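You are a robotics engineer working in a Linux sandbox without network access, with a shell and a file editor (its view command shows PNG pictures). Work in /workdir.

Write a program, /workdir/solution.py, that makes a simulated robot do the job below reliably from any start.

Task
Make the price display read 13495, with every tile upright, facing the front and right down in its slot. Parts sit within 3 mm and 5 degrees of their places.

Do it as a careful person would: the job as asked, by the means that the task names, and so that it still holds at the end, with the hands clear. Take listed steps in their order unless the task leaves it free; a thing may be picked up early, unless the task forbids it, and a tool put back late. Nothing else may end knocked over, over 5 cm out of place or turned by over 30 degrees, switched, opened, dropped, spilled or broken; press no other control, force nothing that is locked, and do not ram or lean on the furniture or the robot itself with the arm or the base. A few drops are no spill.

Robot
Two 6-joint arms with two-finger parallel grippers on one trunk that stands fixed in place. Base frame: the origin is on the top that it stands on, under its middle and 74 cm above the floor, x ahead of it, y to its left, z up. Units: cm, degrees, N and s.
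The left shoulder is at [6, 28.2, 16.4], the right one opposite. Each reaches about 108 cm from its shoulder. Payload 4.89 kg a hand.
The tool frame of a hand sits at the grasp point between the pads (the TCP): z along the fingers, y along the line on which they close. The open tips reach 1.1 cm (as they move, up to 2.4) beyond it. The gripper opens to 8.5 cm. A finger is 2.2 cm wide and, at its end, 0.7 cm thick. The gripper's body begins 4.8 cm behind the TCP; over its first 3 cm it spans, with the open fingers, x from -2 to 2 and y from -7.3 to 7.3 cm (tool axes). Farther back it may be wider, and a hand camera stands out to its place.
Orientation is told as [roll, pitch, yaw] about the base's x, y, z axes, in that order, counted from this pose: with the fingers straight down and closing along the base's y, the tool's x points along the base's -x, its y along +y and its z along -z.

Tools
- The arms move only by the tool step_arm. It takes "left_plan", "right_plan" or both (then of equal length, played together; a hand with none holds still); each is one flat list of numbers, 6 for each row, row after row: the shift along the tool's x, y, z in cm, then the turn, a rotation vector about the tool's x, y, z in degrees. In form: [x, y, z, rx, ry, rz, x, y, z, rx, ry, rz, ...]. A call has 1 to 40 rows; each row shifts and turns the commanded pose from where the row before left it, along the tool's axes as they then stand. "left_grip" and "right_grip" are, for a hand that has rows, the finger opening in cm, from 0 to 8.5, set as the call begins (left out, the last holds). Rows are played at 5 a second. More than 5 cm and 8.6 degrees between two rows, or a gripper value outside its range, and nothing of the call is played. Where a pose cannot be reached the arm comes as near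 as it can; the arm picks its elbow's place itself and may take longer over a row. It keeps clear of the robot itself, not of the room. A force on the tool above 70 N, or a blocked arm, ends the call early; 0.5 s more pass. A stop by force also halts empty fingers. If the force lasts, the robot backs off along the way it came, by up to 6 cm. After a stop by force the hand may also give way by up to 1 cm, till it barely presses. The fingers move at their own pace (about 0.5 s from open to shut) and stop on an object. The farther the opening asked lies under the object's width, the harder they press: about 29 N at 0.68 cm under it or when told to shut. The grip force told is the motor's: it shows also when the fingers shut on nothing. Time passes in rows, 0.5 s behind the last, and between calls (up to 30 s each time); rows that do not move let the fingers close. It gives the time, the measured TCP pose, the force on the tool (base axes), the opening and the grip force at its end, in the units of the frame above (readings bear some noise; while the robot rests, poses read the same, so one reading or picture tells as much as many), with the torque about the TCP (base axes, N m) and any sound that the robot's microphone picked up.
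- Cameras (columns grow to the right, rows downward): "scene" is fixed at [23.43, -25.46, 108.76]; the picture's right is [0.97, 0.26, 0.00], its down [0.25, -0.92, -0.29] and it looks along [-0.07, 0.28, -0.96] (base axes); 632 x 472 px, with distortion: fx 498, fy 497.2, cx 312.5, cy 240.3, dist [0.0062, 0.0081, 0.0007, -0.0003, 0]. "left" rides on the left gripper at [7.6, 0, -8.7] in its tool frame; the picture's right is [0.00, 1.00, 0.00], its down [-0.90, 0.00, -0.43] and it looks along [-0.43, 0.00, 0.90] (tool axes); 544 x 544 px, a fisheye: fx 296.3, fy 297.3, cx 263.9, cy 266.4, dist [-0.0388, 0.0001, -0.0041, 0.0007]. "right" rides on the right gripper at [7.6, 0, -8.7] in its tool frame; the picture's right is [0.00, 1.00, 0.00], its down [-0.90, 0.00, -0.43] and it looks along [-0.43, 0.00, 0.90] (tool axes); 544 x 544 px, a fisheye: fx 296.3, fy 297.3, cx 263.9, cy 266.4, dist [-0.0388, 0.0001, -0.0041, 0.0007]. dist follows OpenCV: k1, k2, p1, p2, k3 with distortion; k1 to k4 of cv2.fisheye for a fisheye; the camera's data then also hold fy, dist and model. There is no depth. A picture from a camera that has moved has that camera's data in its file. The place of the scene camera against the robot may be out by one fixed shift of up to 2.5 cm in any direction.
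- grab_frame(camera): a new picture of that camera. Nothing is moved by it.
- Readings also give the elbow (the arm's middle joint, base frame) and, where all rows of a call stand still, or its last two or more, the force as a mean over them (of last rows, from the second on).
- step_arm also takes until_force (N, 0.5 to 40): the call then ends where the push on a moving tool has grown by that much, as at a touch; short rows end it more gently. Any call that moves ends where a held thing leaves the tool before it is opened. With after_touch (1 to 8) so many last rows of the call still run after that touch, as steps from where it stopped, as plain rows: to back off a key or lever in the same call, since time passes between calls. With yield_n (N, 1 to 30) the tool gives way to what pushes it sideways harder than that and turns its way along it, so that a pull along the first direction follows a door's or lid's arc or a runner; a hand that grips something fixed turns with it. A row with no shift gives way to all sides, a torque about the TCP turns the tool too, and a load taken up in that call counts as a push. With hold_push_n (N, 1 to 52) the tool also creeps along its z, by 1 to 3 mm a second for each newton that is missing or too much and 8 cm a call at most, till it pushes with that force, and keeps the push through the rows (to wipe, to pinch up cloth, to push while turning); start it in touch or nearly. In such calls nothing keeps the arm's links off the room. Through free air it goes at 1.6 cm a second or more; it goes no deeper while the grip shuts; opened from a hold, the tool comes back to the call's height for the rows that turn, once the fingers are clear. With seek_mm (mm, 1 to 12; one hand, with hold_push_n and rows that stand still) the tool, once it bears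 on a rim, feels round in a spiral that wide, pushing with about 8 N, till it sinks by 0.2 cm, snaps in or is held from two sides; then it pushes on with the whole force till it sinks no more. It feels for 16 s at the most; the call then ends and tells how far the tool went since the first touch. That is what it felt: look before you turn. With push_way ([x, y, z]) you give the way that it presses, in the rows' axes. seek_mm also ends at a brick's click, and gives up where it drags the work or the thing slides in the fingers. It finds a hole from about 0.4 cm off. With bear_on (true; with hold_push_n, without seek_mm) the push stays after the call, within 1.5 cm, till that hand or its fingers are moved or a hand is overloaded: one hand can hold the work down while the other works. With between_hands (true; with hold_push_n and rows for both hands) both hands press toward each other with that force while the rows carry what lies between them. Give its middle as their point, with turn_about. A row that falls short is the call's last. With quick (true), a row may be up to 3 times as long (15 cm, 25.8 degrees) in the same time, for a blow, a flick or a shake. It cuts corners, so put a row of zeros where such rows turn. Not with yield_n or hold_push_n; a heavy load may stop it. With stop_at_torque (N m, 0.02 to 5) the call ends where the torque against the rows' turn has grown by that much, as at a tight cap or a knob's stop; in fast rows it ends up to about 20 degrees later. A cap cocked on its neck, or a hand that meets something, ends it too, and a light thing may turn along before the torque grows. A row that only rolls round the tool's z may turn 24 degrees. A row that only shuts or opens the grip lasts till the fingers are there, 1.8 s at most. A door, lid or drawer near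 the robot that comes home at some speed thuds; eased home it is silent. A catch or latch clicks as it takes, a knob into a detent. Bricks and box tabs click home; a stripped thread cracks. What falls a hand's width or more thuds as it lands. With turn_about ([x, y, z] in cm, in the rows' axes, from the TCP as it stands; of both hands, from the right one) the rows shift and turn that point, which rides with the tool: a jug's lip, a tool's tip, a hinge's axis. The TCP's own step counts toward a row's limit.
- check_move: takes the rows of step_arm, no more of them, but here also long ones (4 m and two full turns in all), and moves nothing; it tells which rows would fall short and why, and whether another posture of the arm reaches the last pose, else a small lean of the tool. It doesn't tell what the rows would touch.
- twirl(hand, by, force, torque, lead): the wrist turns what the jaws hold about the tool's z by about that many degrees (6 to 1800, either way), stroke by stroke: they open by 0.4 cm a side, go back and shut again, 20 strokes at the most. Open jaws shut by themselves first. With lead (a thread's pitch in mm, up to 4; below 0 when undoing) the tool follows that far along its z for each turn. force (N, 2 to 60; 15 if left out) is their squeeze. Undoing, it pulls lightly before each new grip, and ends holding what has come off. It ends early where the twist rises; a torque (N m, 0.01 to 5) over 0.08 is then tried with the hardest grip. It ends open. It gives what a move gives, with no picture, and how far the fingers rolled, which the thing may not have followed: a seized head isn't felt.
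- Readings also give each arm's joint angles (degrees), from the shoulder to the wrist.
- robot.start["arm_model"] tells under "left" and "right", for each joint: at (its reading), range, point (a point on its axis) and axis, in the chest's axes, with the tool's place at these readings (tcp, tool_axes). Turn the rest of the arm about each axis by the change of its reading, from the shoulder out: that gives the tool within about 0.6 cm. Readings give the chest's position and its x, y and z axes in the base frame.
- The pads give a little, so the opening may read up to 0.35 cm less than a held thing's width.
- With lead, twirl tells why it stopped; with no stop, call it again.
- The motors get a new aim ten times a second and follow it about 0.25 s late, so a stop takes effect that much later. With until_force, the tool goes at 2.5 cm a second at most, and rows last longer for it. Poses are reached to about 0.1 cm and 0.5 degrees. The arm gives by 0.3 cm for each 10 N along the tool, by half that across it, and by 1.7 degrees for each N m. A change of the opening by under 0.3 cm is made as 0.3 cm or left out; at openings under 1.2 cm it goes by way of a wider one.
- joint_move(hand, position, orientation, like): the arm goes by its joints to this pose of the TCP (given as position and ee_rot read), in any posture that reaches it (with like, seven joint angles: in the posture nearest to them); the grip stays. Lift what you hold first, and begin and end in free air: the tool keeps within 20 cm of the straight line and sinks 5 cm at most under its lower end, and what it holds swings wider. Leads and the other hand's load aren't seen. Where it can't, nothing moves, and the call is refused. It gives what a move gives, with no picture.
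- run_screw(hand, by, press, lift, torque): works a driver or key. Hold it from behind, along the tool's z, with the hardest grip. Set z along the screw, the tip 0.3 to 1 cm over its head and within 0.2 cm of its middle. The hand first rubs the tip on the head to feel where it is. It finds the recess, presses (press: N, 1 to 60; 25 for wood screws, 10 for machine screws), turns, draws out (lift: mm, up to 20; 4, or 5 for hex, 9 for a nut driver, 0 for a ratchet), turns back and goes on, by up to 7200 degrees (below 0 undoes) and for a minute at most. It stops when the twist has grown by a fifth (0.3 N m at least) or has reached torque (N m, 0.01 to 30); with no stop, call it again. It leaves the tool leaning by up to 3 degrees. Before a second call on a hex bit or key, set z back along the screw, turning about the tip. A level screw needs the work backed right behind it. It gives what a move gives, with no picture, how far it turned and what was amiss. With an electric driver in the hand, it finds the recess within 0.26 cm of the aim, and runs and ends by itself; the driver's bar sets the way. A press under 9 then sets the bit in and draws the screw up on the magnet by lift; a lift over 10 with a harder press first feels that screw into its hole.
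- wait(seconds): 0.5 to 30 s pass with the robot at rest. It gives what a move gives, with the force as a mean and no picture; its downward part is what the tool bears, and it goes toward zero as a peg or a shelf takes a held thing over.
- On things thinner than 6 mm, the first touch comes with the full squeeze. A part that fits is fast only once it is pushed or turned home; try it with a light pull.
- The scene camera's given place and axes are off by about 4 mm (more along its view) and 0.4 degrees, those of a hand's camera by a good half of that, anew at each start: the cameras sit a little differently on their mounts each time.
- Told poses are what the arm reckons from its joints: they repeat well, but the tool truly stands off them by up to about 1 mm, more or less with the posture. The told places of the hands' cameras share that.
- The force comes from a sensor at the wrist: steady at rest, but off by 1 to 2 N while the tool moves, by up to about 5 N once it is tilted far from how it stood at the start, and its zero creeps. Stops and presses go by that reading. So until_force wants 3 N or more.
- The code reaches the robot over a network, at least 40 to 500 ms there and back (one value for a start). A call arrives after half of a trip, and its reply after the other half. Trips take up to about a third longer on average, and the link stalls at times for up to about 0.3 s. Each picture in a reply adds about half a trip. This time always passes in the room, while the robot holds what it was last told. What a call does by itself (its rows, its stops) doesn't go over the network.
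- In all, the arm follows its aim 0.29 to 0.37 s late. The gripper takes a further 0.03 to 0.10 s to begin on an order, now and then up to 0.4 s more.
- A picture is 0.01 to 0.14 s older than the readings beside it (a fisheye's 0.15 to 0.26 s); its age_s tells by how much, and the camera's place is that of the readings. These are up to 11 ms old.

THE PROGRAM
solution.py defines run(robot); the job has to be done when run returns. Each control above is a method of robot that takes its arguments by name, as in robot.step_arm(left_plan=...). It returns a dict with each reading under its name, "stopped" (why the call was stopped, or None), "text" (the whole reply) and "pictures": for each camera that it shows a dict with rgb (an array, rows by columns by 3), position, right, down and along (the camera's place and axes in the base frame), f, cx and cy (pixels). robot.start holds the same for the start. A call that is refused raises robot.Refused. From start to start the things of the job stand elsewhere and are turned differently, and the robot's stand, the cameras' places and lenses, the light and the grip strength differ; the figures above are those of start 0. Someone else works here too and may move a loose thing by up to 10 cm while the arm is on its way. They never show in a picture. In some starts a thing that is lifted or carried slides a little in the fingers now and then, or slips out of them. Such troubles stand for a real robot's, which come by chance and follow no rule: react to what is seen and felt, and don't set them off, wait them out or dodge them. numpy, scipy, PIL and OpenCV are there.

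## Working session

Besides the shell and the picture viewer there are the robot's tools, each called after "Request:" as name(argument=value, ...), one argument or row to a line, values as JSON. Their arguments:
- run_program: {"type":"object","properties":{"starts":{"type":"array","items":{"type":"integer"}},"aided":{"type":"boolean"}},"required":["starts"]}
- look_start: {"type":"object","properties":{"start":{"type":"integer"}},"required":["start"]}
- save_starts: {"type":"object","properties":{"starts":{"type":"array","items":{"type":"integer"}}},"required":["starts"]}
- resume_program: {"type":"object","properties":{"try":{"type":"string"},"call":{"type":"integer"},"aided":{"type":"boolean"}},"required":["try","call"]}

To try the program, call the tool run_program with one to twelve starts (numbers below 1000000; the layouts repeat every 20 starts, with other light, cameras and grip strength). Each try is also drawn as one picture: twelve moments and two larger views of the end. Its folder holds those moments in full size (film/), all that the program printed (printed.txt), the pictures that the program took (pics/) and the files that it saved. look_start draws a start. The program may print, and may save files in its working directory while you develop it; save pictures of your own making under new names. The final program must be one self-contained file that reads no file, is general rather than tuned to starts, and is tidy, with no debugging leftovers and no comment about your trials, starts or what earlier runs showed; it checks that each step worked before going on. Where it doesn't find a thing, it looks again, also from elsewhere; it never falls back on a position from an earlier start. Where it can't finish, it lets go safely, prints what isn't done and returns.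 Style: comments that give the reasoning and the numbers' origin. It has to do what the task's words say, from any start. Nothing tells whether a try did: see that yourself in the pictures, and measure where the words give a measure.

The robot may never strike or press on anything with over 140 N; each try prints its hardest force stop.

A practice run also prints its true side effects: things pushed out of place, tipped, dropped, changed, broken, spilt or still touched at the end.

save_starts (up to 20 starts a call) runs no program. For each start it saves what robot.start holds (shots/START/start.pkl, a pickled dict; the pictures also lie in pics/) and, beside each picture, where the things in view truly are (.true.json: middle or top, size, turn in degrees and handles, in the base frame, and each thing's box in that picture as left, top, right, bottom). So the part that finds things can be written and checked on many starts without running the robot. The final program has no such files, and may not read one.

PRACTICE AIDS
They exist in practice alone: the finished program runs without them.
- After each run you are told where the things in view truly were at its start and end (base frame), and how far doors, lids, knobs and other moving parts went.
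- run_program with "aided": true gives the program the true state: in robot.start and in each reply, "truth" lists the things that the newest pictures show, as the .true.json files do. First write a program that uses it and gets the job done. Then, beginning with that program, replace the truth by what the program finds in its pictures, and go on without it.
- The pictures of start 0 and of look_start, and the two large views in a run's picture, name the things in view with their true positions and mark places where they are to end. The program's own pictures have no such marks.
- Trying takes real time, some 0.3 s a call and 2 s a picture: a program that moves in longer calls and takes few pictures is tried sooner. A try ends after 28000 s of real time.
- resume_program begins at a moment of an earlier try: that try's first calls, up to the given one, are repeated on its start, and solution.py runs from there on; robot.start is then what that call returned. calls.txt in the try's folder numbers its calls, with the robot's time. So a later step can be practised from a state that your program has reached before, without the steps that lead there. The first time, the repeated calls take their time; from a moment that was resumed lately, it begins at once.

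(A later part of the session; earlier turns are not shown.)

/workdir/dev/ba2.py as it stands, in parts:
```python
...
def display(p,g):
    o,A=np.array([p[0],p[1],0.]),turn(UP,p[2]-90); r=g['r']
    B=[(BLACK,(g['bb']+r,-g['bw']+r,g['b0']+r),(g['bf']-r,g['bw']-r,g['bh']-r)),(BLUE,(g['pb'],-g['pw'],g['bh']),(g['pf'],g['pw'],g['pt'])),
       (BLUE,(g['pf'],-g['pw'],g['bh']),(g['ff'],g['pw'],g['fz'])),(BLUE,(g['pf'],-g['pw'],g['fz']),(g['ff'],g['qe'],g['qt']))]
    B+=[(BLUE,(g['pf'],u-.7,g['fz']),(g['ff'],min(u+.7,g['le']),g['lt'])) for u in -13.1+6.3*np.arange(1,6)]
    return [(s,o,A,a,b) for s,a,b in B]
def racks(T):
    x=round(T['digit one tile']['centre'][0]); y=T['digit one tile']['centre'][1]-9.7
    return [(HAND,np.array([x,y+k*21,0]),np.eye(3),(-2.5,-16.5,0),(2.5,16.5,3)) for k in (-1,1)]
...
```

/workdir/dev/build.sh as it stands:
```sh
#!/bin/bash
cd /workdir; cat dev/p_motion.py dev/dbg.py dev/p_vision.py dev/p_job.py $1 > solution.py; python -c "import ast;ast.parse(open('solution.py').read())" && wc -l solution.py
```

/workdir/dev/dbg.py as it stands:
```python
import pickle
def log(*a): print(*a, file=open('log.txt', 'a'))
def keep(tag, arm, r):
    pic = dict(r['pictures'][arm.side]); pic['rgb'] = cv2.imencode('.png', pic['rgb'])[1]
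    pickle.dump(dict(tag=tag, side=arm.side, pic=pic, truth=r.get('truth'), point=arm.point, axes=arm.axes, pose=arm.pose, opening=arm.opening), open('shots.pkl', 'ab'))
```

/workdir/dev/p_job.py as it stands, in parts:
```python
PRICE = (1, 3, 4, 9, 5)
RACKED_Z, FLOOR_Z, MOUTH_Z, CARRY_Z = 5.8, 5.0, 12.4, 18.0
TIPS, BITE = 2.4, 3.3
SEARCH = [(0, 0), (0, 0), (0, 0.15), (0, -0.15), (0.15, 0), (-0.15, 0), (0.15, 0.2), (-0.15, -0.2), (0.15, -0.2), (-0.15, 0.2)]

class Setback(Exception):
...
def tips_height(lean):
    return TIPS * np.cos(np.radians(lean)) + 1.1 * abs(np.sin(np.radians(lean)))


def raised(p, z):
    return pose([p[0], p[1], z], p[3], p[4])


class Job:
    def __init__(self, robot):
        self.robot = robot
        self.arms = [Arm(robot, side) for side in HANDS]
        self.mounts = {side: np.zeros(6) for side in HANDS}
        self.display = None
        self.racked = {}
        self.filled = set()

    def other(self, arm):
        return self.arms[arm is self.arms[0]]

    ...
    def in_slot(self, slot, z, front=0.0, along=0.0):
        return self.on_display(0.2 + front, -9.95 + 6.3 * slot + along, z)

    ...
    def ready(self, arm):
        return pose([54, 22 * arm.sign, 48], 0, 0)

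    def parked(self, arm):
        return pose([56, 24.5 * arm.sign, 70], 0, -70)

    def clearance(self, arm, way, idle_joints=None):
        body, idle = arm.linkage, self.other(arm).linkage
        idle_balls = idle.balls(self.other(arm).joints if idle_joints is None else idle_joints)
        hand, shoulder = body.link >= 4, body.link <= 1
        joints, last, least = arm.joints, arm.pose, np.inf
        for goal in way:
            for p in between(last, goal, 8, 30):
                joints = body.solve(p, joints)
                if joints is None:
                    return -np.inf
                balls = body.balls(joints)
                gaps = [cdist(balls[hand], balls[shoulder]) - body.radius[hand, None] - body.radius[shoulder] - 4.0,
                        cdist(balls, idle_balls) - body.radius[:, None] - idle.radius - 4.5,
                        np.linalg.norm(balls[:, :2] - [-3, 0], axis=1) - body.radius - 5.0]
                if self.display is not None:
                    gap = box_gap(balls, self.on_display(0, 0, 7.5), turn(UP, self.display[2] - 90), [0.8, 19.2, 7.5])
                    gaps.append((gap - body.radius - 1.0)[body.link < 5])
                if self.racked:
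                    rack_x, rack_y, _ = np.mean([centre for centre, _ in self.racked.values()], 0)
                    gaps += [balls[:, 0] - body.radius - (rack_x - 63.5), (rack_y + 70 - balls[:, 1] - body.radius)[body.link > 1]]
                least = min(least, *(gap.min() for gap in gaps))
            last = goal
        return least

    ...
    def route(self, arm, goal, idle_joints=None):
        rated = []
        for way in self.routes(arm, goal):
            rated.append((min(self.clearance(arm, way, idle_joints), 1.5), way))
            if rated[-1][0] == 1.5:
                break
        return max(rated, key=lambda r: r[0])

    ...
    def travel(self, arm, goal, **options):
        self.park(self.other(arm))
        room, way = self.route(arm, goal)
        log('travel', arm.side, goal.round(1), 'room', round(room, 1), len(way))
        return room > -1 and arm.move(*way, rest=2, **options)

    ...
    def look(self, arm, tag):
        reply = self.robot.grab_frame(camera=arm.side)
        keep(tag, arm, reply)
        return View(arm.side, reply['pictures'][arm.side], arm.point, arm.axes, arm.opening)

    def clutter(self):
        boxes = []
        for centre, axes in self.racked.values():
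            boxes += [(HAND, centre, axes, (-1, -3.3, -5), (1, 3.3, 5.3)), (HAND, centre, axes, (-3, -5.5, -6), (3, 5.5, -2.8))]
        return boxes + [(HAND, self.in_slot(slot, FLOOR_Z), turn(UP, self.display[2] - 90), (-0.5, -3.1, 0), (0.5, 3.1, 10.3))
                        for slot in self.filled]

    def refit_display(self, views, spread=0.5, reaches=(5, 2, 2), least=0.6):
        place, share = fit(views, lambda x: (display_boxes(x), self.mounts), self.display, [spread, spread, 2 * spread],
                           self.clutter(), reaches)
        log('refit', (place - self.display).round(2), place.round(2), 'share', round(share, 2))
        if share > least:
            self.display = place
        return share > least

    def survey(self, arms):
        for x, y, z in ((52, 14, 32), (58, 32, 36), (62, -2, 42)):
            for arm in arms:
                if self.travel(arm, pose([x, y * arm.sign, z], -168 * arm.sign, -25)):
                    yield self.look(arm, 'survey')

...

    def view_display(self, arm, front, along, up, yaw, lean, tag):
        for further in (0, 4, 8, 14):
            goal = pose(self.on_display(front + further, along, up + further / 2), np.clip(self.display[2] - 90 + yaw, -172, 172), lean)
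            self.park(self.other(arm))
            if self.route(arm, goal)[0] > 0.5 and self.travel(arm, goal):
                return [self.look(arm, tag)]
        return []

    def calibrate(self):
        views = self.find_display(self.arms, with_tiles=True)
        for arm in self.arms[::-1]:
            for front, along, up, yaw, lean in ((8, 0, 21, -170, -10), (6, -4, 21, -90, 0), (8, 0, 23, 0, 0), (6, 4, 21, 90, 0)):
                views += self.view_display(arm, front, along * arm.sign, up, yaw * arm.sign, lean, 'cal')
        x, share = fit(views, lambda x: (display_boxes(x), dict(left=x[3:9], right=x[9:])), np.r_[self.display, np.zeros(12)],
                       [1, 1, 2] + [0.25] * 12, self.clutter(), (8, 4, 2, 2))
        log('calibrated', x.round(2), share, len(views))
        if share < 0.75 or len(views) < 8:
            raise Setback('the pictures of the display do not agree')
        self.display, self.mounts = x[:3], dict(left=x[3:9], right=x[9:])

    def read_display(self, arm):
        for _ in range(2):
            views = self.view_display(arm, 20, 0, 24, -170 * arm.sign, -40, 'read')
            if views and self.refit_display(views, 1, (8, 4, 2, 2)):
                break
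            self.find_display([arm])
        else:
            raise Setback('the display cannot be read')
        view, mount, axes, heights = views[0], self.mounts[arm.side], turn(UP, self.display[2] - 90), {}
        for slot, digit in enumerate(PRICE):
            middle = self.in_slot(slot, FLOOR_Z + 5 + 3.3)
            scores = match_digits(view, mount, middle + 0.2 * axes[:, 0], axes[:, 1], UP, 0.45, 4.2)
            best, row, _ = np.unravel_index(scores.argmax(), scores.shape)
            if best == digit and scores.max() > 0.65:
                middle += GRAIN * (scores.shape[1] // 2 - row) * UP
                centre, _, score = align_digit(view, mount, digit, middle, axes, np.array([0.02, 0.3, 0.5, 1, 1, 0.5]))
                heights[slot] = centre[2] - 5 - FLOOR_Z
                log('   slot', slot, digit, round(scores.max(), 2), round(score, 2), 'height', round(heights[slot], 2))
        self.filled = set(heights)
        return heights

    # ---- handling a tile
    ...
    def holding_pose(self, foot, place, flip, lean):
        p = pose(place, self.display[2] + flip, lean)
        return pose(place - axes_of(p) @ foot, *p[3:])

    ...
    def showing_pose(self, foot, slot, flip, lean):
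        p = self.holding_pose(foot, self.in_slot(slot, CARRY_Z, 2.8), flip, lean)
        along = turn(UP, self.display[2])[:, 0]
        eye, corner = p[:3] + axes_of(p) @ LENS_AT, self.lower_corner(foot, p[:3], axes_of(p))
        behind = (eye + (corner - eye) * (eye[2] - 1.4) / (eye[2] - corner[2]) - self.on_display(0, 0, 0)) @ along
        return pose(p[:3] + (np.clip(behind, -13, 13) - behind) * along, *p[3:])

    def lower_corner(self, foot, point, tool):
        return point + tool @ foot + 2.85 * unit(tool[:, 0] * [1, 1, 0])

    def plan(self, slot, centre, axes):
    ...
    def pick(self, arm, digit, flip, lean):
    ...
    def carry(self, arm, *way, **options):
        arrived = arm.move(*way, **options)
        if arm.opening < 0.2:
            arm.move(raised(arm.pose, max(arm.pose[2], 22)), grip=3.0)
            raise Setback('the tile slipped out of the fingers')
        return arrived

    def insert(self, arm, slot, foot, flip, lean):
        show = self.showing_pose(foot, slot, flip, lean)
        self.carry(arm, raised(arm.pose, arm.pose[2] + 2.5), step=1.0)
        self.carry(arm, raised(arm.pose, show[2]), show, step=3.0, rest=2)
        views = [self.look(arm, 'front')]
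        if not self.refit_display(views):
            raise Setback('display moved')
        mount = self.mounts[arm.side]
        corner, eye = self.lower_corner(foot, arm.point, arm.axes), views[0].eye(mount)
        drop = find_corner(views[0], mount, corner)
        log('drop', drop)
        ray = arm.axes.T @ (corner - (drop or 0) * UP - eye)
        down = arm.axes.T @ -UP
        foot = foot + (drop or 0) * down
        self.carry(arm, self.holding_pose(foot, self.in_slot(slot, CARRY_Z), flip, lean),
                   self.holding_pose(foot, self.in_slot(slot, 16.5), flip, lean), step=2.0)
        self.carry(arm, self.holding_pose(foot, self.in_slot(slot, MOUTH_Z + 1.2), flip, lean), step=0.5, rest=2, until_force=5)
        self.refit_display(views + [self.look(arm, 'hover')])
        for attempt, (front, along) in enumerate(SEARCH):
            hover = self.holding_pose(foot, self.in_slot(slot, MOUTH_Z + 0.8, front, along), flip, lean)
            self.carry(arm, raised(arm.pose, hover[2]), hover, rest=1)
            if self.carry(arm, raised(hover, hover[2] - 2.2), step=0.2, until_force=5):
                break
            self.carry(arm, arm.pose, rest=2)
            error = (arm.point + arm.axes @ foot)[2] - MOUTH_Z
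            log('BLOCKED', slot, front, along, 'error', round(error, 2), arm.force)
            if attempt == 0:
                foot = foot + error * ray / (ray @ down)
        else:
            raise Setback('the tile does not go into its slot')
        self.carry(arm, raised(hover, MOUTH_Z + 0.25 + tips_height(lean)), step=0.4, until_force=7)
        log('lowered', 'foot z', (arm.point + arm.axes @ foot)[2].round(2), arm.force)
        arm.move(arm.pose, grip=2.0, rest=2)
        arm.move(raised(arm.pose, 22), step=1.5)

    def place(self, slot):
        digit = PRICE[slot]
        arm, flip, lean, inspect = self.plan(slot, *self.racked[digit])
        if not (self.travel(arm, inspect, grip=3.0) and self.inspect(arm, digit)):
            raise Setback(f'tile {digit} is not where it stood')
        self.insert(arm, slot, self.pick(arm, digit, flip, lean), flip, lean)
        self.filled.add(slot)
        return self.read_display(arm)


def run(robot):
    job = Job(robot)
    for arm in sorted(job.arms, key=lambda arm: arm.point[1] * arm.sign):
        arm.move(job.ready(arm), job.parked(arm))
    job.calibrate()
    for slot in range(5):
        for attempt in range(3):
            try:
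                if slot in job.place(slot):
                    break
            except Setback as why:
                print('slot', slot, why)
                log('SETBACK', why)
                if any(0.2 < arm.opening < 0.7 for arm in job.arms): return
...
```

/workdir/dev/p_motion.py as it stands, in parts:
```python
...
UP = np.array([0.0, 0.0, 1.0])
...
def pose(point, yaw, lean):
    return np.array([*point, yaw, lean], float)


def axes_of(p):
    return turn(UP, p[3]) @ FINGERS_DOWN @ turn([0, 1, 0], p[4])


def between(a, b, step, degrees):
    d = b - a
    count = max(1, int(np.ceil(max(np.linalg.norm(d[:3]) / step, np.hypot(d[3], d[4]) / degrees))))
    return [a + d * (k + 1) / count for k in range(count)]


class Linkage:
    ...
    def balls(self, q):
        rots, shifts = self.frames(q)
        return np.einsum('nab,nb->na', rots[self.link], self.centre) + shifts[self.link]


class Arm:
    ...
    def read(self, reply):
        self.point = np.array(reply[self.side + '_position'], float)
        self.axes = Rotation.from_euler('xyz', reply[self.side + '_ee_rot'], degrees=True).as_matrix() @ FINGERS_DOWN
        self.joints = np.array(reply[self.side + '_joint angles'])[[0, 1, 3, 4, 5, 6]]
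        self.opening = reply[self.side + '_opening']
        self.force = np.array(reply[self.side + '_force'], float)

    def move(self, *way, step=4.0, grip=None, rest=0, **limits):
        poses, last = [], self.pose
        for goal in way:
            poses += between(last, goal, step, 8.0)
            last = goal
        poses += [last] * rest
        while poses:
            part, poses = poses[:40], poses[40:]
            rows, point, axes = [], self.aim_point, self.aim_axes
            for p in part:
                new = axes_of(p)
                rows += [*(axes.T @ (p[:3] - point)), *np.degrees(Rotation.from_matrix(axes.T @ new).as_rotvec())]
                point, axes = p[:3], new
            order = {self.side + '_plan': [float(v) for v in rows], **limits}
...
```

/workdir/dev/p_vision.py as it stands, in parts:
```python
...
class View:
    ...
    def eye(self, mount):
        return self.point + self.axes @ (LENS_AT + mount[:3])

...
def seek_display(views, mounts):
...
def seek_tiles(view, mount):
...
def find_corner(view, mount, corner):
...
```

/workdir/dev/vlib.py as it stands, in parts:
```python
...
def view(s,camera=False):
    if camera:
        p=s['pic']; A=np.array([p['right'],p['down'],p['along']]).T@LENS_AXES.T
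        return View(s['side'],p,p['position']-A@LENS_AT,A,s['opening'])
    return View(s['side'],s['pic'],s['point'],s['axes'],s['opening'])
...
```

```bash
cd /workdir; cp dev/p_job.py dev/p_job_v1.py; python - <<'E'
s=open('dev/p_job.py').read()
s=s.replace("""        self.racked = {}
        self.filled = set()
""","""        self.racks = None
        self.racked = {}
        self.heights = {}
        self.arm = self.arms[0]
""")
s=s.replace("""                if self.racked:
                    rack_x, rack_y, _ = np.mean([centre for centre, _ in self.racked.values()], 0)
                    gaps += [balls[:, 0] - body.radius - (rack_x - 63.5), (rack_y + 70 - balls[:, 1] - body.radius)[body.link > 1]]
""","""                if self.racks is not None:
                    gaps += [balls[:, 0] - body.radius - (self.racks[0] - 63.5), (self.racks[1] + 70 - balls[:, 1] - body.radius)[body.link > 1]]
""")
s=s.replace("for slot in self.filled]","for slot in self.heights]")
s=s.replace("reaches=(5, 2, 2), least=0.6)","reaches=(5, 2, 2), least=0.45)")
a=s.index("    def survey(self, arms):"); b=s.index("    def view_display(")
s=s[:a]+'''    def views_from(self, arms, *places):
        return [self.look(arm, 'survey') for arm in arms for x, y, z, yaw, lean in places
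                if self.travel(arm, pose([x, y * arm.sign, z], yaw * arm.sign, lean))]

    def note_tiles(self, views):
        sights = [sight for view in views for sight in seek_tiles(view, self.mounts[view.side])]
        found = {}
        for _, digit, centre in sorted(sights, key=lambda sight: -sight[0]):
            if digit not in found and all(np.linalg.norm(centre - known) > 4 for known in found.values()):
                found[int(digit)] = centre
        log('tiles', {d: c.round(1).tolist() for d, c in found.items()})
        self.racked.update({digit: (centre, np.eye(3)) for digit, centre in found.items() if digit not in self.racked})
        if self.racks is None and len(found) > 4:
            self.racks = np.mean(list(found.values()), 0)

    def find_display(self, arms):
        views = []
        for overhead, front in SURVEYS:
            views += self.views_from(arms, overhead, front)
            score, place = seek_display(views, self.mounts) if len(views) > 1 else (0, None)
            log('seek', score, place)
            if score > 0.25:
                self.display = np.array(place, float)
                if self.refit_display(views, 3, (8, 4, 4), 0.25):
                    return views
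        raise Setback('the display is not to be seen')

    def find_in_rack(self, digit):
        for _, front in SURVEYS:
            if digit not in self.racked:
                self.note_tiles(self.views_from([self.arm], front))
        return digit in self.racked

'''+s[b:]
s=s.replace("""        views = self.find_display(self.arms, with_tiles=True)
""","""        views = self.find_display(self.arms)
        self.note_tiles([view for view in views if view.point[0] > 45])
""")
s=s.replace("if share < 0.75 or len(views) < 8:","if share < 0.65:")
s=s.replace("""    def read_display(self, arm):
        for _ in range(2):""","""    def read_display(self):
        arm = self.arm
        for _ in range(3):""")
s=s.replace("""            self.find_display([arm])
        else:""","""            arm = self.other(arm)
            self.find_display([arm])
        else:""")
s=s.replace("""        self.filled = set(heights)
        return heights
""","""        self.heights = heights
""")
s=s.replace("SEARCH = [","""SURVEYS = [((34, 8, 42, -90, 0), (52, 14, 32, -168, -25)), ((38, 14, 48, -70, 0), (58, 32, 36, -168, -25)),
           ((30, 4, 44, -110, 0), (62, -2, 42, -168, -25))]
SEARCH = [""")
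s=s.replace("""        if not self.refit_display(views):
            raise Setback('display moved')
        mount""","""        if not self.refit_display(views):
            return False
        mount""")
a=s.index("        self.refit_display(views + [self.look(arm, 'hover')])")
s=s[:a]+'''        for attempt, (front, along) in enumerate(SEARCH):
            if not self.refit_display(views + [self.look(arm, 'hover')]):
                return False
            hover = self.holding_pose(foot, self.in_slot(slot, MOUTH_Z + 0.8, front, along), flip, lean)
            self.carry(arm, raised(arm.pose, hover[2]), hover, rest=1)
            if self.carry(arm, raised(hover, hover[2] - 2.2), step=0.2, until_force=5):
                break
            self.carry(arm, arm.pose, rest=2)
            error = (arm.point + arm.axes @ foot)[2] - MOUTH_Z
            log('BLOCKED', slot, front, along, 'error', round(error, 2), arm.force)
            if attempt == 0:
                foot += error * ray / (ray @ down)
            self.carry(arm, raised(arm.pose, arm.pose[2] + 1), rest=2)
        else:
            return False
        self.carry(arm, raised(hover, MOUTH_Z + 0.25 + tips_height(lean)), step=0.4, until_force=7)
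        log('lowered', 'foot z', (arm.point + arm.axes @ foot)[2].round(2), arm.force)
        self.let_go(arm)
        return True

    def let_go(self, arm):
        arm.move(arm.pose, grip=2.0, rest=2)
        arm.move(raised(arm.pose, 22), step=1.5)

    def put_back(self, arm, foot, grasp):
        high = CARRY_Z + np.linalg.norm(foot)
        self.carry(arm, raised(arm.pose, high), step=1.5)
        self.carry(arm, raised(grasp, high), raised(grasp, grasp[2] + 6), step=3.0)
        for front, along in SEARCH[1:]:
            spot = pose(grasp[:3] + 0.6 * np.array([front, along, 0]), *grasp[3:])
            self.carry(arm, raised(spot, arm.pose[2]), rest=1)
            self.carry(arm, spot, step=0.3, until_force=5)
            log('put back', front, along, (arm.point + arm.axes @ foot)[2], arm.force)
            if (arm.point + arm.axes @ foot)[2] < 1.7:
                break
            self.carry(arm, raised(arm.pose, arm.pose[2] + 0.8))
        self.let_go(arm)

    def place(self, slot):
        digit = PRICE[slot]
        if not self.find_in_rack(digit):
            for x, y, z, yaw, lean in ((30, 8, 30, -90, 0), (30, -8, 30, 90, 0), (25, 0, 30, 0, 0), (40, 0, 30, -170, 0)):
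                if self.travel(self.arm, pose([x - 30 + self.racks[0], y * self.arm.sign + self.racks[1], z], yaw * self.arm.sign, lean)):
                    self.look(self.arm, 'lost')
            self.tries[slot] = 99
            raise Setback(f'tile {digit} is not in a rack')
        arm, flip, lean, inspect = self.plan(slot, *self.racked[digit])
        self.arm = arm
        try:
            if not (self.travel(arm, inspect, grip=3.0) and self.inspect(arm, digit)):
                raise Setback(f'tile {digit} is not where it stood')
            foot, grasp = self.pick(arm, digit, flip, lean), arm.pose
            if not self.insert(arm, slot, foot, flip, lean):
                self.put_back(arm, foot, grasp)
                raise Setback(f'tile {digit} did not find its slot')
            self.heights[slot] = np.inf
        finally:
            del self.racked[digit]

    def press_home(self, slot):
        top = self.in_slot(slot, FLOOR_Z + 10 + TIPS)
        options = [(self.route(arm, goal)[0], arm, goal) for arm in self.arms for flip in (0, -180)
                   for goal in [pose(top + (self.heights[slot] + 2) * UP, self.display[2] + flip, 0)]]
        _, self.arm, goal = max(options, key=lambda option: option[0])
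        if not self.travel(self.arm, goal, grip=0.0):
            raise Setback('no arm reaches the tile that stands proud')
        self.arm.move(raised(goal, top[2] - 0.3), step=0.3, until_force=10)
        self.arm.move(raised(goal, 24), step=1.5)

    def undone(self):
        return [slot for slot in range(len(PRICE)) if self.heights.get(slot, np.inf) > 0.2]

    def attempt(self, step, *arguments):
        try:
            step(*arguments)
            return True
        except (Setback, self.robot.Refused) as why:
            print('Setback:', why)
            log('SETBACK', why)
            return False

    def work(self):
        for arm in sorted(self.arms, key=lambda arm: arm.point[1] * arm.sign):
            arm.move(self.ready(arm), self.parked(arm))
        if not any(self.attempt(self.calibrate) for _ in range(3)):
            return
        self.tries = tries = [0] * len(PRICE)
        while self.attempt(self.read_display):
            open_slots = [slot for slot in self.undone() if tries[slot] < 6]
            if not open_slots:
                return
            slot = min(open_slots, key=lambda slot: tries[slot] // 3)
            tries[slot] += 1
            self.attempt(self.press_home if slot in self.heights else self.place, slot)


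def run(robot):
    job = Job(robot)
    job.work()
    for arm in job.arms:
        job.attempt(job.park, arm)
    print(f'Not done: digits {[PRICE[slot] for slot in job.undone()]} are not down in their slots.' if job.undone() else 'Done.')
'''
s=s.replace("foot = foot + (drop or 0) * down","foot += (drop or 0) * down")
open('dev/p_job.py','w').write(s)

m=open('dev/p_motion.py').read()
m=m.replace("""        poses, last = [], self.pose
        for goal in way:
            poses += between(last, goal, step, 8.0)""","""        poses, last = [], self.pose
        if np.linalg.norm(self.aim_axes - axes_of(last)) > 0.015:
            poses.append(last)
        for goal in way:
            poses += between(last, goal, step, 7.9)""")
open('dev/p_motion.py','w').write(m)
E
dev/build.sh; sed -n '/def insert/,/for attempt/p' dev/p_job.py
```

```text
787 solution.py
    def insert(self, arm, slot, foot, flip, lean):
        show = self.showing_pose(foot, slot, flip, lean)
        self.carry(arm, raised(arm.pose, arm.pose[2] + 2.5), step=1.0)
        self.carry(arm, raised(arm.pose, show[2]), show, step=3.0, rest=2)
        views = [self.look(arm, 'front')]
        if not self.refit_display(views):
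            return False
        mount = self.mounts[arm.side]
        corner, eye = self.lower_corner(foot, arm.point, arm.axes), views[0].eye(mount)
        drop = find_corner(views[0], mount, corner)
        log('drop', drop)
        ray = arm.axes.T @ (corner - (drop or 0) * UP - eye)
        down = arm.axes.T @ -UP
        foot += (drop or 0) * down
        self.carry(arm, self.holding_pose(foot, self.in_slot(slot, CARRY_Z), flip, lean),
                   self.holding_pose(foot, self.in_slot(slot, 16.5), flip, lean), step=2.0)
        self.carry(arm, self.holding_pose(foot, self.in_slot(slot, MOUTH_Z + 1.2), flip, lean), step=0.5, rest=2, until_force=5)
        for attempt, (front, along) in enumerate(SEARCH):
```

```bash
cd /workdir; python - <<'E'
s=open('dev/p_job.py').read()
a=s.index("    def insert("); b=s.index("    def let_go(")
s=s[:a]+'''    def sight_foot(self, arm, slot, foot, flip, lean, felt):
        show = self.showing_pose(foot, slot, flip, lean)
        self.carry(arm, raised(arm.pose, show[2]), show, step=3.0, rest=2)
        view, mount = self.look(arm, 'front'), self.mounts[arm.side]
        corner = self.lower_corner(foot, arm.point, arm.axes)
        drop = find_corner(view, mount, corner) or 0
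        log('drop', drop)
        ray = corner - drop * UP - view.eye(mount)
        foot += drop * arm.axes.T @ (ray / ray[2] * felt - UP)
        return view

    def insert(self, arm, slot, foot, flip, lean):
        def above(z):
            return self.holding_pose(foot, self.in_slot(slot, z, *offset), flip, lean)

        self.carry(arm, raised(arm.pose, arm.pose[2] + 2.5), step=1.0)
        for attempt, offset in enumerate(SEARCH):
            if attempt < 2:
                view = self.sight_foot(arm, slot, foot, flip, lean, felt=attempt > 0)
                if not self.refit_display([view]):
                    return False
                self.carry(arm, above(CARRY_Z), above(16.5), step=2.0)
            if self.carry(arm, above(MOUTH_Z + 1.2), step=0.5, rest=2, until_force=5):
                if not self.refit_display([view, self.look(arm, 'hover')]):
                    return False
                self.carry(arm, above(MOUTH_Z + 0.8), rest=1)
                if self.carry(arm, above(MOUTH_Z - 1.4), step=0.2, until_force=5):
                    self.carry(arm, raised(arm.pose, MOUTH_Z + 0.25 + tips_height(lean)), step=0.4, until_force=7)
                    log('lowered', 'foot z', (arm.point + arm.axes @ foot)[2].round(2), arm.force)
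                    self.let_go(arm)
                    return True
            self.carry(arm, arm.pose, rest=2)
            error = (arm.point + arm.axes @ foot)[2] - MOUTH_Z
            log('BLOCKED', slot, offset, 'error', round(error, 2), arm.force)
            foot -= error * arm.axes.T @ UP
            self.carry(arm, raised(arm.pose, arm.pose[2] + 1.2))
        return False

'''+s[b:]
open('dev/p_job.py','w').write(s)
E
dev/build.sh
cat > dev/summ.py <<'E'
import sys,glob,re,os
for d in sorted(glob.glob(f'/workdir/runs/{sys.argv[1]}_start*'),key=lambda d:int(d.split('start')[1])):
    L=open(d+'/log.txt').read().split('\n') if os.path.exists(d+'/log.txt') else []
    g=lambda k:[l for l in L if l.startswith(k)]
    sh=[float(l.split()[-1]) for l in g('refit')]
    drops=[round(float(l.split()[1]),1) for l in g('drop')]
    cal=re.findall(r'\] ([\d.]+) (\d+)\n',open(d+'/log.txt').read())
    print(d.split('/')[-1],'cal',[(round(float(a),2),b) for a,b in cal][:3],'minshare',min(sh[1:] or [0]),'drops',[x for x in drops if abs(x)>.45],'rooms',min([float(l.split()[-1]) for l in g('=== plan')] or [9]),'blocked',len(g('BLOCKED')),'miss',sum('MISS' in l for l in L),[l[8:60] for l in g('SETBACK')],open(d+'/printed.txt').read().strip().split('\n')[-1][:60])
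E
```

```text
788 solution.py
```

Request:
run_program(
  starts=[13,15,17,18,19,20,21,22,25,26,29,31],
  aided=true,
)

```text
start 13: the program ran to its end; ended at 286 s after 132 calls; force stops 0; side effects: none; picture: runs/010_start13/film.png
truly, at the start (base frame, cm): price display middle [13.2, -3.4, 6.2], turned 88.0 degrees; digit one tile middle [23.8, 9.7, 5.8], turned 90.0 degrees; digit three tile middle [24.2, 32.2, 5.8], turned 90.0 degrees; digit four tile middle [24.2, -17.3, 5.8], turned 90.0 degrees; digit nine tile middle [24.2, -32.3, 5.8], turned 90.0 degrees; digit five tile middle [23.8, 24.7, 5.8], turned 90.0 degrees; digit two tile middle [24.2, -24.8, 5.8], turned 90.0 degrees; digit seven tile middle [23.8, -9.7, 5.8], turned 90.0 degrees
truly, at the end (base frame, cm): price display middle [13.2, -3.4, 6.2], turned 88.0 degrees; digit one tile middle [13.0, -13.5, 10.0], turned 88.0 degrees; digit three tile middle [13.3, -7.1, 10.0], turned 88.0 degrees; digit four tile middle [13.6, -0.9, 10.0], turned 88.0 degrees; digit nine tile middle [24.1, -32.2, 5.8], turned 90.0 degrees; digit five tile middle [14.0, 11.9, 10.0], turned 88.0 degrees
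Setback: the tile slipped out of the fingers
Setback: tile 9 is not in a rack
Not done: digits [9] are not down in their slots.

start 15: the program ran to its end; ended at 340 s after 128 calls; force stops 0; side effects: none; picture: runs/010_start15/film.png
truly, at the start (base frame, cm): price display middle [22.5, 6.3, 6.2], turned 83.0 degrees; digit one tile middle [33.8, 14.7, 5.8], turned 90.0 degrees; digit three tile middle [34.2, 37.2, 5.8], turned 90.0 degrees; digit four tile middle [34.2, -12.3, 5.8], turned 90.0 degrees; digit nine tile middle [34.2, -27.3, 5.8], turned 90.0 degrees; digit five tile middle [33.8, 29.7, 5.8], turned 90.0 degrees; digit two tile middle [34.2, -19.8, 5.8], turned 90.0 degrees; digit eight tile middle [33.8, 22.2, 5.8], turned 90.0 degrees; digit seven tile middle [33.8, -4.7, 5.8], turned 90.0 degrees
truly, at the end (base frame, cm): price display middle [22.5, 6.3, 6.2], turned 83.0 degrees; digit one tile middle [21.5, -3.7, 10.0], turned 83.0 degrees; digit three tile middle [22.3, 2.6, 10.0], turned 83.0 degrees; digit four tile middle [23.1, 8.8, 10.0], turned 83.0 degrees; digit nine tile middle [23.8, 15.1, 10.0], turned 83.0 degrees; digit five tile middle [24.5, 21.5, 10.0], turned 83.0 degrees
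Done.

start 17: the program ran to its end; ended at 311 s after 136 calls; force stops 0; side effects: none; picture: runs/010_start17/film.png
truly, at the start (base frame, cm): price display middle [27.6, 4.0, 6.2], turned 81.0 degrees; digit one tile middle [43.8, 14.7, 5.8], turned 90.0 degrees; digit three tile middle [44.2, 37.2, 5.8], turned 90.0 degrees; digit four tile middle [44.2, -12.3, 5.8], turned 90.0 degrees; digit nine tile middle [44.2, -27.3, 5.8], turned 90.0 degrees; digit five tile middle [43.8, 29.7, 5.8], turned 90.0 degrees; digit two tile middle [44.2, -19.8, 5.8], turned 90.0 degrees; digit seven tile middle [43.8, -4.7, 5.8], turned 90.0 degrees; digit eight tile middle [43.8, 22.2, 5.8], turned 90.0 degrees
truly, at the end (base frame, cm): price display middle [27.6, 4.0, 6.2], turned 81.0 degrees; digit one tile middle [26.2, -5.9, 10.0], turned 81.0 degrees; digit three tile middle [27.2, 0.3, 10.0], turned 81.0 degrees; digit four tile middle [28.2, 6.5, 10.0], turned 81.0 degrees; digit nine tile middle [29.2, 12.7, 10.0], turned 81.0 degrees; digit five tile middle [30.3, 19.0, 10.0], turned 81.0 degrees
Done.

start 18: the program ran to its end; ended at 330 s after 127 calls; force stops 0; side effects: none; picture: runs/010_start18/film.png
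truly, at the start (base frame, cm): price display middle [28.0, 5.6, 6.2], turned 80.0 degrees; digit one tile middle [43.8, 14.7, 5.8], turned 90.0 degrees; digit three tile middle [44.2, 37.2, 5.8], turned 90.0 degrees; digit four tile middle [44.2, -12.3, 5.8], turned 90.0 degrees; digit nine tile middle [44.2, -27.3, 5.8], turned 90.0 degrees; digit five tile middle [43.8, 29.7, 5.8], turned 90.0 degrees; digit eight tile middle [43.8, 22.2, 5.8], turned 90.0 degrees; digit two tile middle [44.2, -19.8, 5.8], turned 90.0 degrees; digit seven tile middle [43.8, -4.7, 5.8], turned 90.0 degrees
truly, at the end (base frame, cm): price display middle [28.0, 5.6, 6.2], turned 80.0 degrees; digit one tile middle [26.5, -4.3, 10.0], turned 80.0 degrees; digit three tile middle [27.6, 1.9, 10.0], turned 80.0 degrees; digit four tile middle [28.7, 8.1, 10.0], turned 80.0 degrees; digit nine tile middle [29.8, 14.3, 10.0], turned 80.0 degrees; digit five tile middle [30.9, 20.7, 10.0], turned 80.0 degrees
Done.

start 19: the program ran to its end; ended at 278 s after 127 calls; force stops 0; side effects: none; picture: runs/010_start19/film.png
truly, at the start (base frame, cm): price display middle [25.7, 5.7, 6.2], turned 86.0 degrees; digit one tile middle [43.8, 14.7, 5.8], turned 90.0 degrees; digit three tile middle [44.2, 37.2, 5.8], turned 90.0 degrees; digit four tile middle [44.2, -12.3, 5.8], turned 90.0 degrees; digit nine tile middle [44.2, -27.3, 5.8], turned 90.0 degrees; digit five tile middle [43.8, 29.7, 5.8], turned 90.0 degrees; digit two tile middle [44.2, -19.8, 5.8], turned 90.0 degrees; digit seven tile middle [43.8, -4.7, 5.8], turned 90.0 degrees; digit eight tile middle [43.8, 22.2, 5.8], turned 90.0 degrees
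truly, at the end (base frame, cm): price display middle [25.7, 5.7, 6.2], turned 86.0 degrees; digit one tile middle [25.3, -4.3, 10.0], turned 86.0 degrees; digit three tile middle [25.7, 1.9, 10.0], turned 86.0 degrees; digit four tile middle [26.2, 8.3, 10.0], turned 86.0 degrees; digit nine tile middle [26.6, 14.5, 10.0], turned 86.0 degrees; digit five tile middle [27.1, 20.8, 10.0], turned 86.0 degrees
Done.

start 20: the program ran to its end; ended at 323 s after 150 calls; force stops 0; side effects: none; picture: runs/010_start20/film.png
truly, at the start (base frame, cm): price display middle [15.5, 3.9, 6.2], turned 98.0 degrees; digit one tile middle [33.8, 14.7, 5.8], turned 90.0 degrees; digit three tile middle [34.2, 37.2, 5.8], turned 90.0 degrees; digit four tile middle [34.2, -12.3, 5.8], turned 90.0 degrees; digit nine tile middle [34.2, -27.3, 5.8], turned 90.0 degrees; digit five tile middle [33.8, 29.7, 5.8], turned 90.0 degrees; digit eight tile middle [33.8, 22.2, 5.8], turned 90.0 degrees; digit two tile middle [34.2, -19.8, 5.8], turned 90.0 degrees; digit seven tile middle [33.8, -4.7, 5.8], turned 90.0 degrees
truly, at the end (base frame, cm): price display middle [15.5, 3.9, 6.2], turned 98.0 degrees; digit one tile middle [17.1, -6.1, 10.0], turned 98.0 degrees; digit three tile middle [16.2, 0.2, 10.0], turned 98.0 degrees; digit four tile middle [15.3, 6.5, 10.0], turned 98.0 degrees; digit nine tile middle [14.5, 12.7, 10.0], turned 98.0 degrees; digit five tile middle [13.6, 19.0, 10.0], turned 98.0 degrees
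Done.

start 21: the program ran to its end; ended at 334 s after 128 calls; force stops 0; side effects: none; picture: runs/010_start21/film.png
truly, at the start (base frame, cm): price display middle [23.6, 7.0, 6.2], turned 91.0 degrees; digit one tile middle [33.8, 19.7, 5.8], turned 90.0 degrees; digit three tile middle [34.2, 42.2, 5.8], turned 90.0 degrees; digit four tile middle [34.2, -7.3, 5.8], turned 90.0 degrees; digit nine tile middle [34.2, -22.3, 5.8], turned 90.0 degrees; digit five tile middle [33.8, 34.7, 5.8], turned 90.0 degrees; digit two tile middle [34.2, -14.8, 5.8], turned 90.0 degrees; digit eight tile middle [33.8, 27.2, 5.8], turned 90.0 degrees; digit seven tile middle [33.8, 0.3, 5.8], turned 90.0 degrees
truly, at the end (base frame, cm): price display middle [23.6, 7.0, 6.2], turned 91.0 degrees; digit one tile middle [24.0, -3.0, 10.0], turned 91.0 degrees; digit three tile middle [23.8, 3.3, 10.0], turned 91.0 degrees; digit four tile middle [23.8, 9.6, 10.0], turned 91.0 degrees; digit nine tile middle [23.7, 16.0, 10.0], turned 91.0 degrees; digit five tile middle [23.4, 22.3, 10.0], turned 91.0 degrees
Done.

start 22: the program ran to its end; ended at 322 s after 128 calls; force stops 0; side effects: none; picture: runs/010_start22/film.png
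truly, at the start (base frame, cm): price display middle [20.3, 4.8, 6.2], turned 94.0 degrees; digit one tile middle [33.8, 19.7, 5.8], turned 90.0 degrees; digit three tile middle [34.2, 42.2, 5.8], turned 90.0 degrees; digit four tile middle [34.2, -7.3, 5.8], turned 90.0 degrees; digit nine tile middle [34.2, -22.3, 5.8], turned 90.0 degrees; digit five tile middle [33.8, 34.7, 5.8], turned 90.0 degrees; digit two tile middle [34.2, -14.8, 5.8], turned 90.0 degrees; digit seven tile middle [33.8, 0.3, 5.8], turned 90.0 degrees; digit eight tile middle [33.8, 27.2, 5.8], turned 90.0 degrees
truly, at the end (base frame, cm): price display middle [20.3, 4.8, 6.2], turned 94.0 degrees; digit one tile middle [21.2, -5.1, 10.0], turned 94.0 degrees; digit three tile middle [20.8, 1.2, 10.0], turned 94.0 degrees; digit four tile middle [20.4, 7.4, 10.0], turned 94.0 degrees; digit nine tile middle [20.0, 13.7, 10.0], turned 94.0 degrees; digit five tile middle [19.6, 20.1, 10.0], turned 94.0 degrees
Done.

start 25: the program ran to its end; ended at 317 s after 137 calls; force stops 0; side effects: none; picture: runs/010_start25/film.png
truly, at the start (base frame, cm): price display middle [24.4, -1.2, 6.2], turned 77.0 degrees; digit one tile middle [38.8, 9.7, 5.8], turned 90.0 degrees; digit three tile middle [39.2, 32.2, 5.8], turned 90.0 degrees; digit four tile middle [39.2, -17.3, 5.8], turned 90.0 degrees; digit nine tile middle [39.2, -32.3, 5.8], turned 90.0 degrees; digit five tile middle [38.8, 24.7, 5.8], turned 90.0 degrees; digit two tile middle [39.2, -24.8, 5.8], turned 90.0 degrees; digit eight tile middle [38.8, 17.2, 5.8], turned 90.0 degrees; digit seven tile middle [38.8, -9.7, 5.8], turned 90.0 degrees
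truly, at the end (base frame, cm): price display middle [24.4, -1.2, 6.2], turned 77.0 degrees; digit one tile middle [22.4, -11.0, 10.0], turned 77.0 degrees; digit three tile middle [23.8, -4.9, 10.0], turned 77.0 degrees; digit four tile middle [25.3, 1.3, 10.0], turned 77.0 degrees; digit nine tile middle [26.7, 7.5, 10.0], turned 77.0 degrees; digit five tile middle [28.1, 13.6, 10.0], turned 77.0 degrees
Done.

start 26: the program ran to its end; ended at 312 s after 127 calls; force stops 0; side effects: none; picture: runs/010_start26/film.png
truly, at the start (base frame, cm): price display middle [28.9, 1.5, 6.2], turned 81.0 degrees; digit one tile middle [43.8, 14.7, 5.8], turned 90.0 degrees; digit three tile middle [44.2, 37.2, 5.8], turned 90.0 degrees; digit four tile middle [44.2, -12.3, 5.8], turned 90.0 degrees; digit nine tile middle [44.2, -27.3, 5.8], turned 90.0 degrees; digit five tile middle [43.8, 29.7, 5.8], turned 90.0 degrees; digit two tile middle [44.2, -19.8, 5.8], turned 90.0 degrees; digit seven tile middle [43.8, -4.7, 5.8], turned 90.0 degrees; digit eight tile middle [43.8, 22.2, 5.8], turned 90.0 degrees
truly, at the end (base frame, cm): price display middle [28.9, 1.5, 6.2], turned 81.0 degrees; digit one tile middle [27.7, -8.5, 10.0], turned 81.0 degrees; digit three tile middle [28.7, -2.2, 10.0], turned 81.0 degrees; digit four tile middle [29.6, 4.0, 10.0], turned 81.0 degrees; digit nine tile middle [30.6, 10.3, 10.0], turned 81.0 degrees; digit five tile middle [31.5, 16.5, 10.0], turned 81.0 degrees
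Done.

start 29: the program ran to its end; ended at 292 s after 129 calls; force stops 0; side effects: none; picture: runs/010_start29/film.png
truly, at the start (base frame, cm): price display middle [15.3, 7.1, 6.2], turned 94.0 degrees; digit one tile middle [28.8, 19.8, 5.8], turned 90.0 degrees; digit three tile middle [29.2, 42.3, 5.8], turned 90.0 degrees; digit four tile middle [29.2, -7.2, 5.8], turned 90.0 degrees; digit nine tile middle [29.2, -22.2, 5.8], turned 90.0 degrees; digit five tile middle [28.8, 34.8, 5.8], turned 90.0 degrees; digit eight tile middle [28.8, 27.3, 5.8], turned 90.0 degrees; digit seven tile middle [28.8, 0.3, 5.8], turned 90.0 degrees; digit two tile middle [29.2, -14.7, 5.8], turned 90.0 degrees
truly, at the end (base frame, cm): price display middle [15.3, 7.1, 6.2], turned 94.0 degrees; digit one tile middle [16.3, -2.9, 10.0], turned 94.0 degrees; digit three tile middle [15.9, 3.4, 10.0], turned 94.0 degrees; digit four tile middle [15.3, 9.6, 10.0], turned 94.0 degrees; digit nine tile middle [14.8, 16.0, 10.0], turned 94.0 degrees; digit five tile middle [14.4, 22.3, 10.0], turned 94.0 degrees
Done.

start 31: the program ran to its end; ended at 311 s after 130 calls; force stops 0; side effects: none; picture: runs/010_start31/film.png
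truly, at the start (base frame, cm): price display middle [22.1, 16.6, 6.2], turned 93.0 degrees; digit one tile middle [38.8, 24.7, 5.8], turned 90.0 degrees; digit three tile middle [39.2, 47.2, 5.8], turned 90.0 degrees; digit four tile middle [39.2, -2.3, 5.8], turned 90.0 degrees; digit nine tile middle [39.2, -17.3, 5.8], turned 90.0 degrees; digit five tile middle [38.8, 39.7, 5.8], turned 90.0 degrees; digit seven tile middle [38.8, 5.3, 5.8], turned 90.0 degrees; digit two tile middle [39.2, -9.8, 5.8], turned 90.0 degrees; digit eight tile middle [38.8, 32.2, 5.8], turned 90.0 degrees
truly, at the end (base frame, cm): price display middle [22.1, 16.5, 6.2], turned 93.0 degrees; digit one tile middle [23.0, 6.6, 10.0], turned 93.0 degrees; digit three tile middle [22.6, 12.8, 10.0], turned 93.0 degrees; digit four tile middle [22.2, 19.2, 10.0], turned 93.0 degrees; digit nine tile middle [21.8, 25.4, 10.0], turned 93.0 degrees; digit five tile middle [21.4, 31.8, 10.0], turned 93.0 degrees
Done.
```

```bash
cd /workdir; python dev/summ.py 010; grep -n -A40 'SETBACK the tile slipped' runs/010_start13/log.txt | grep -v '^[0-9]*-move' | cut -c1-200; grep -B14 -A3 BLOCKED runs/010_start20/log.txt | cut -c1-170 | head -70
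```

```text
010_start13 cal [(0.88, '12')] minshare 0.79 drops [1.4] rooms 1.4 blocked 0 miss 0 ['the tile slipped out of the fingers', 'tile 9 is not in a rack'] Not done: digits [9] are not down in their slots.
010_start15 cal [(0.86, '12')] minshare 0.74 drops [] rooms 3.8 blocked 0 miss 0 [] Done.
010_start17 cal [(0.88, '12')] minshare 0.7 drops [0.6, -0.9] rooms 1.6 blocked 1 miss 0 [] Done.
010_start18 cal [(0.89, '12')] minshare 0.78 drops [] rooms 1.9 blocked 0 miss 0 [] Done.
010_start19 cal [(0.88, '12')] minshare 0.78 drops [-0.5] rooms 1.9 blocked 0 miss 0 [] Done.
010_start20 cal [(0.87, '12')] minshare 0.67 drops [0.7] rooms 1.7 blocked 3 miss 0 [] Done.
010_start21 cal [(0.84, '12')] minshare 0.72 drops [0.5] rooms 3.2 blocked 0 miss 0 [] Done.
010_start22 cal [(0.89, '12')] minshare 0.8 drops [] rooms 4.0 blocked 0 miss 0 [] Done.
010_start25 cal [(0.81, '12')] minshare 0.64 drops [0.7, 0.6] rooms 3.0 blocked 1 miss 0 [] Done.
010_start26 cal [(0.89, '12')] minshare 0.77 drops [] rooms 1.6 blocked 0 miss 0 [] Done.
010_start29 cal [(0.91, '12')] minshare 0.71 drops [] rooms 1.3 blocked 0 miss 0 [] Done.
010_start31 cal [(0.87, '12')] minshare 0.81 drops [0.7] rooms 0.7 blocked 0 miss 0 [] Done.
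125:SETBACK the tile slipped out of the fingers
126-travel left [  33.1   -4.3   24.  -172.   -40. ] room 1.5 1
128-refit [0.1  0.01 0.28] [13.17 -3.44 87.98] share 0.93
129-   slot 0 1 0.94 0.95 height 0.02
130-   slot 1 3 0.94 0.95 height -0.02
131-   slot 2 4 0.93 0.95 height 0.04
132-travel left [  52.   14.   32. -168.  -25.] room 1.5 1
134-tiles {7: [24.0, -9.8, 5.8], 5: [24.0, 24.9, 5.8], 2: [24.4, -24.8, 5.8], 8: [24.0, 17.4, 5.8]}
135-travel left [  58.   32.   36. -168.  -25.] room -inf 1
136-tiles {}
137-travel left [  62.   -2.   42. -168.  -25.] room -inf 1
138-tiles {}
139-travel left [ 23.7   7.9  30.  -90.    0. ] room 1.5 1
141-travel left [23.7 -8.1 30.  90.   0. ] room 1.5 1
143-travel left [18.7 -0.1 30.   0.   0. ] room 1.5 1
145-travel left [ 3.37e+01 -1.00e-01  3.00e+01 -1.70e+02  0.00e+00] room 1.5 1
147-SETBACK tile 9 is not in a rack
148-travel left [  33.2   -4.1   24.  -172.   -40. ] room 1.5 1
150-refit [ 0.06  0.07 -0.05] [13.24 -3.37 87.94] share 0.91
151-   slot 0 1 0.93 0.95 height 0.01
152-   slot 1 3 0.93 0.94 height -0.04
153-   slot 2 4 0.94 0.95 height 0.03
154-=== plan 4 left -180 0 room 4.0
155-travel left [ 32.8  24.5  20.  -90.    0. ] room 1.5 1
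157-inspect 5 5 0.84 0.97 [23.82 24.75  5.81] [-0.3 -1.9  0.3]
163-drop 1.4499999999999842
164-refit [-0.07 -0.04 -0.47] [13.17 -3.41 87.47] share 0.99
inspect 3 3 0.88 0.96 [34.11 37.21  5.8 ] [-0.7  1.9 -0.6]
move right [ 33.96  36.21  16.    89.38 -30.73] -> [33.92 36.18 15.93] [0.0, -30.8, 89.5] F [-0.6  1.3  2.4] op 3.0 t 132.9   
move right [ 33.96  36.21  10.13  89.38 -30.73] -> [33.92 36.19 10.11] [0.1, -30.7, 89.5] F [-0.8  2.1  3.5] op 3.0 t 136.0   
move right [ 33.96  36.21  10.13  89.38 -30.73] -> [33.93 36.18 10.11] [0.0, -30.7, 89.5] F [-0.3  2.5  2.9] op 0.4 t 137.7   
move right [ 33.96  36.21  12.63  89.38 -30.73] -> [33.93 36.18 12.66] [0.1, -30.7, 89.5] F [-1.8  2.   1.9] op 0.4 t 139.1   
move right [ 19.05  -0.16  27.32  98.07 -30.  ] -> [18.99 -0.14 27.39] [0.3, -30.1, 97.9] F [-1.3  1.8  2.7] op 0.4 t 144.1   
drop -0.15000000000001013
refit [ 0.04 -0.06 -0.13] [15.49  3.83 97.94] share 0.79
move right [ 16.31  -0.61  25.67  97.94 -30.  ] -> [16.26 -0.67 25.72] [0.0, -29.7, 98.1] F [-1.9  1.1  3.4] op 0.4 t 145.8   
move right [ 16.31  -0.61  22.77  97.94 -30.  ] -> [16.34 -0.59 22.84] [0.0, -29.7, 98.1] F [-1.3  1.4  2.7] op 0.4 t 148.2   
refit [-0.01  0.07  0.06] [15.48  3.89 98.  ] share 0.79
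move right [ 16.31  -0.54  22.37  98.   -30.  ] -> [16.32 -0.59 22.42] [0.0, -29.7, 98.0] F [-1.3  2.   2.9] op 0.4 t 149.6   
move right [ 16.31  -0.54  20.17  98.   -30.  ] -> [16.3  -0.61 21.38] [-0.2, -29.7, 98.1] F [-0.9  0.3  2.4] op 0.4 t 151.9 stopped in row 8 (right hand): the force on t
move right [ 16.31  -0.54  21.39  98.   -30.  ] -> [16.3  -0.61 21.39] [-0.1, -29.7, 98.1] F [-0.9  0.5  2.2] op 0.4 t 153.2   
BLOCKED 1 (0, 0) error -0.18 [-0.9  0.5  2.2]
move right [ 16.31  -0.54  22.59  98.   -30.  ] -> [16.33 -0.47 22.57] [-0.2, -30.4, 98.1] F [-1.1  1.5  2.3] op 0.4 t 154.2   
move right [ 19.08  -0.15  26.99  98.   -30.  ] -> [19.14 -0.16 27.  ] [0.3, -30.1, 97.9] F [-0.5  2.1  2.3] op 0.4 t 156.0   
drop 0.19999999999998863
refit [ 0.01 -0.03 -0.  ] [15.49  3.87 98.  ] share 0.81
move right [ 16.29  -0.43  25.49  98.   -30.  ] -> [16.27 -0.46 25.5 ] [0.1, -30.1, 97.9] F [-1.8  1.9  2.7] op 0.4 t 157.6   
move right [ 16.29  -0.43  22.59  98.   -30.  ] -> [16.28 -0.42 22.54] [0.1, -30.1, 97.9] F [-1.3  1.4  3.1] op 0.4 t 160.0   
refit [-0.   -0.05 -0.03] [15.48  3.81 97.97] share 0.81
move right [ 16.29  -0.49  22.19  97.97 -30.  ] -> [16.31 -0.42 22.14] [0.1, -30.1, 97.9] F [-1.6  2.   2.6] op 0.4 t 161.5   
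move right [ 16.29  -0.49  19.99  97.97 -30.  ] -> [16.29 -0.55 21.5 ] [0.0, -29.8, 98.0] F [-1.2  0.6  3. ] op 0.4 t 163.4 stopped in row 6 (right hand): the force on th
move right [ 16.29  -0.49  21.51  97.97 -30.  ] -> [16.29 -0.55 21.5 ] [0.0, -29.9, 98.0] F [-1.6  0.7  2.9] op 0.4 t 164.8   
BLOCKED 1 (0, 0) error 0.11 [-1.6  0.7  2.9]
move right [ 16.29  -0.49  22.71  97.97 -30.  ] -> [16.2  -0.48 22.74] [0.0, -29.8, 98.0] F [-1.1  1.6  2.7] op 0.4 t 165.7   
move right [ 16.27  -0.34  22.7   97.97 -30.  ] -> [16.29 -0.28 22.73] [0.0, -29.9, 97.9] F [-1.6  1.2  2.4] op 0.4 t 167.1   
refit [-0.    0.12  0.  ] [15.48  3.93 97.97] share 0.79
move right [ 16.26  -0.22  22.3   97.97 -30.  ] -> [16.33 -0.21 22.27] [-0.4, -30.2, 98.2] F [-0.9  1.4  3. ] op 0.4 t 168.6   
move right [ 16.26  -0.22  20.1   97.97 -30.  ] -> [16.27 -0.17 21.77] [0.0, -30.1, 98.0] F [-0.4  1.6  3.6] op 0.4 t 170.4 stopped in row 6 (right hand): the force on th
move right [ 16.26  -0.22  21.77  97.97 -30.  ] -> [16.27 -0.17 21.77] [0.1, -30.1, 98.0] F [-0.6  1.6  3.2] op 0.4 t 171.8   
BLOCKED 1 (0, 0.15) error 0.27 [-0.6  1.6  3.2]
move right [ 16.26  -0.22  22.97  97.97 -30.  ] -> [16.21 -0.24 23.  ] [0.0, -30.1, 98.0] F [-1.6  1.6  2.2] op 0.4 t 172.8   
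move right [ 16.31  -0.51  22.97  97.97 -30.  ] -> [16.4  -0.53 22.96] [0.1, -30.0, 98.0] F [-1.2  0.8  2.6] op 0.4 t 174.2   
refit [ 0.02 -0.14  0.02] [15.5  3.8 98. ] share 0.8
```

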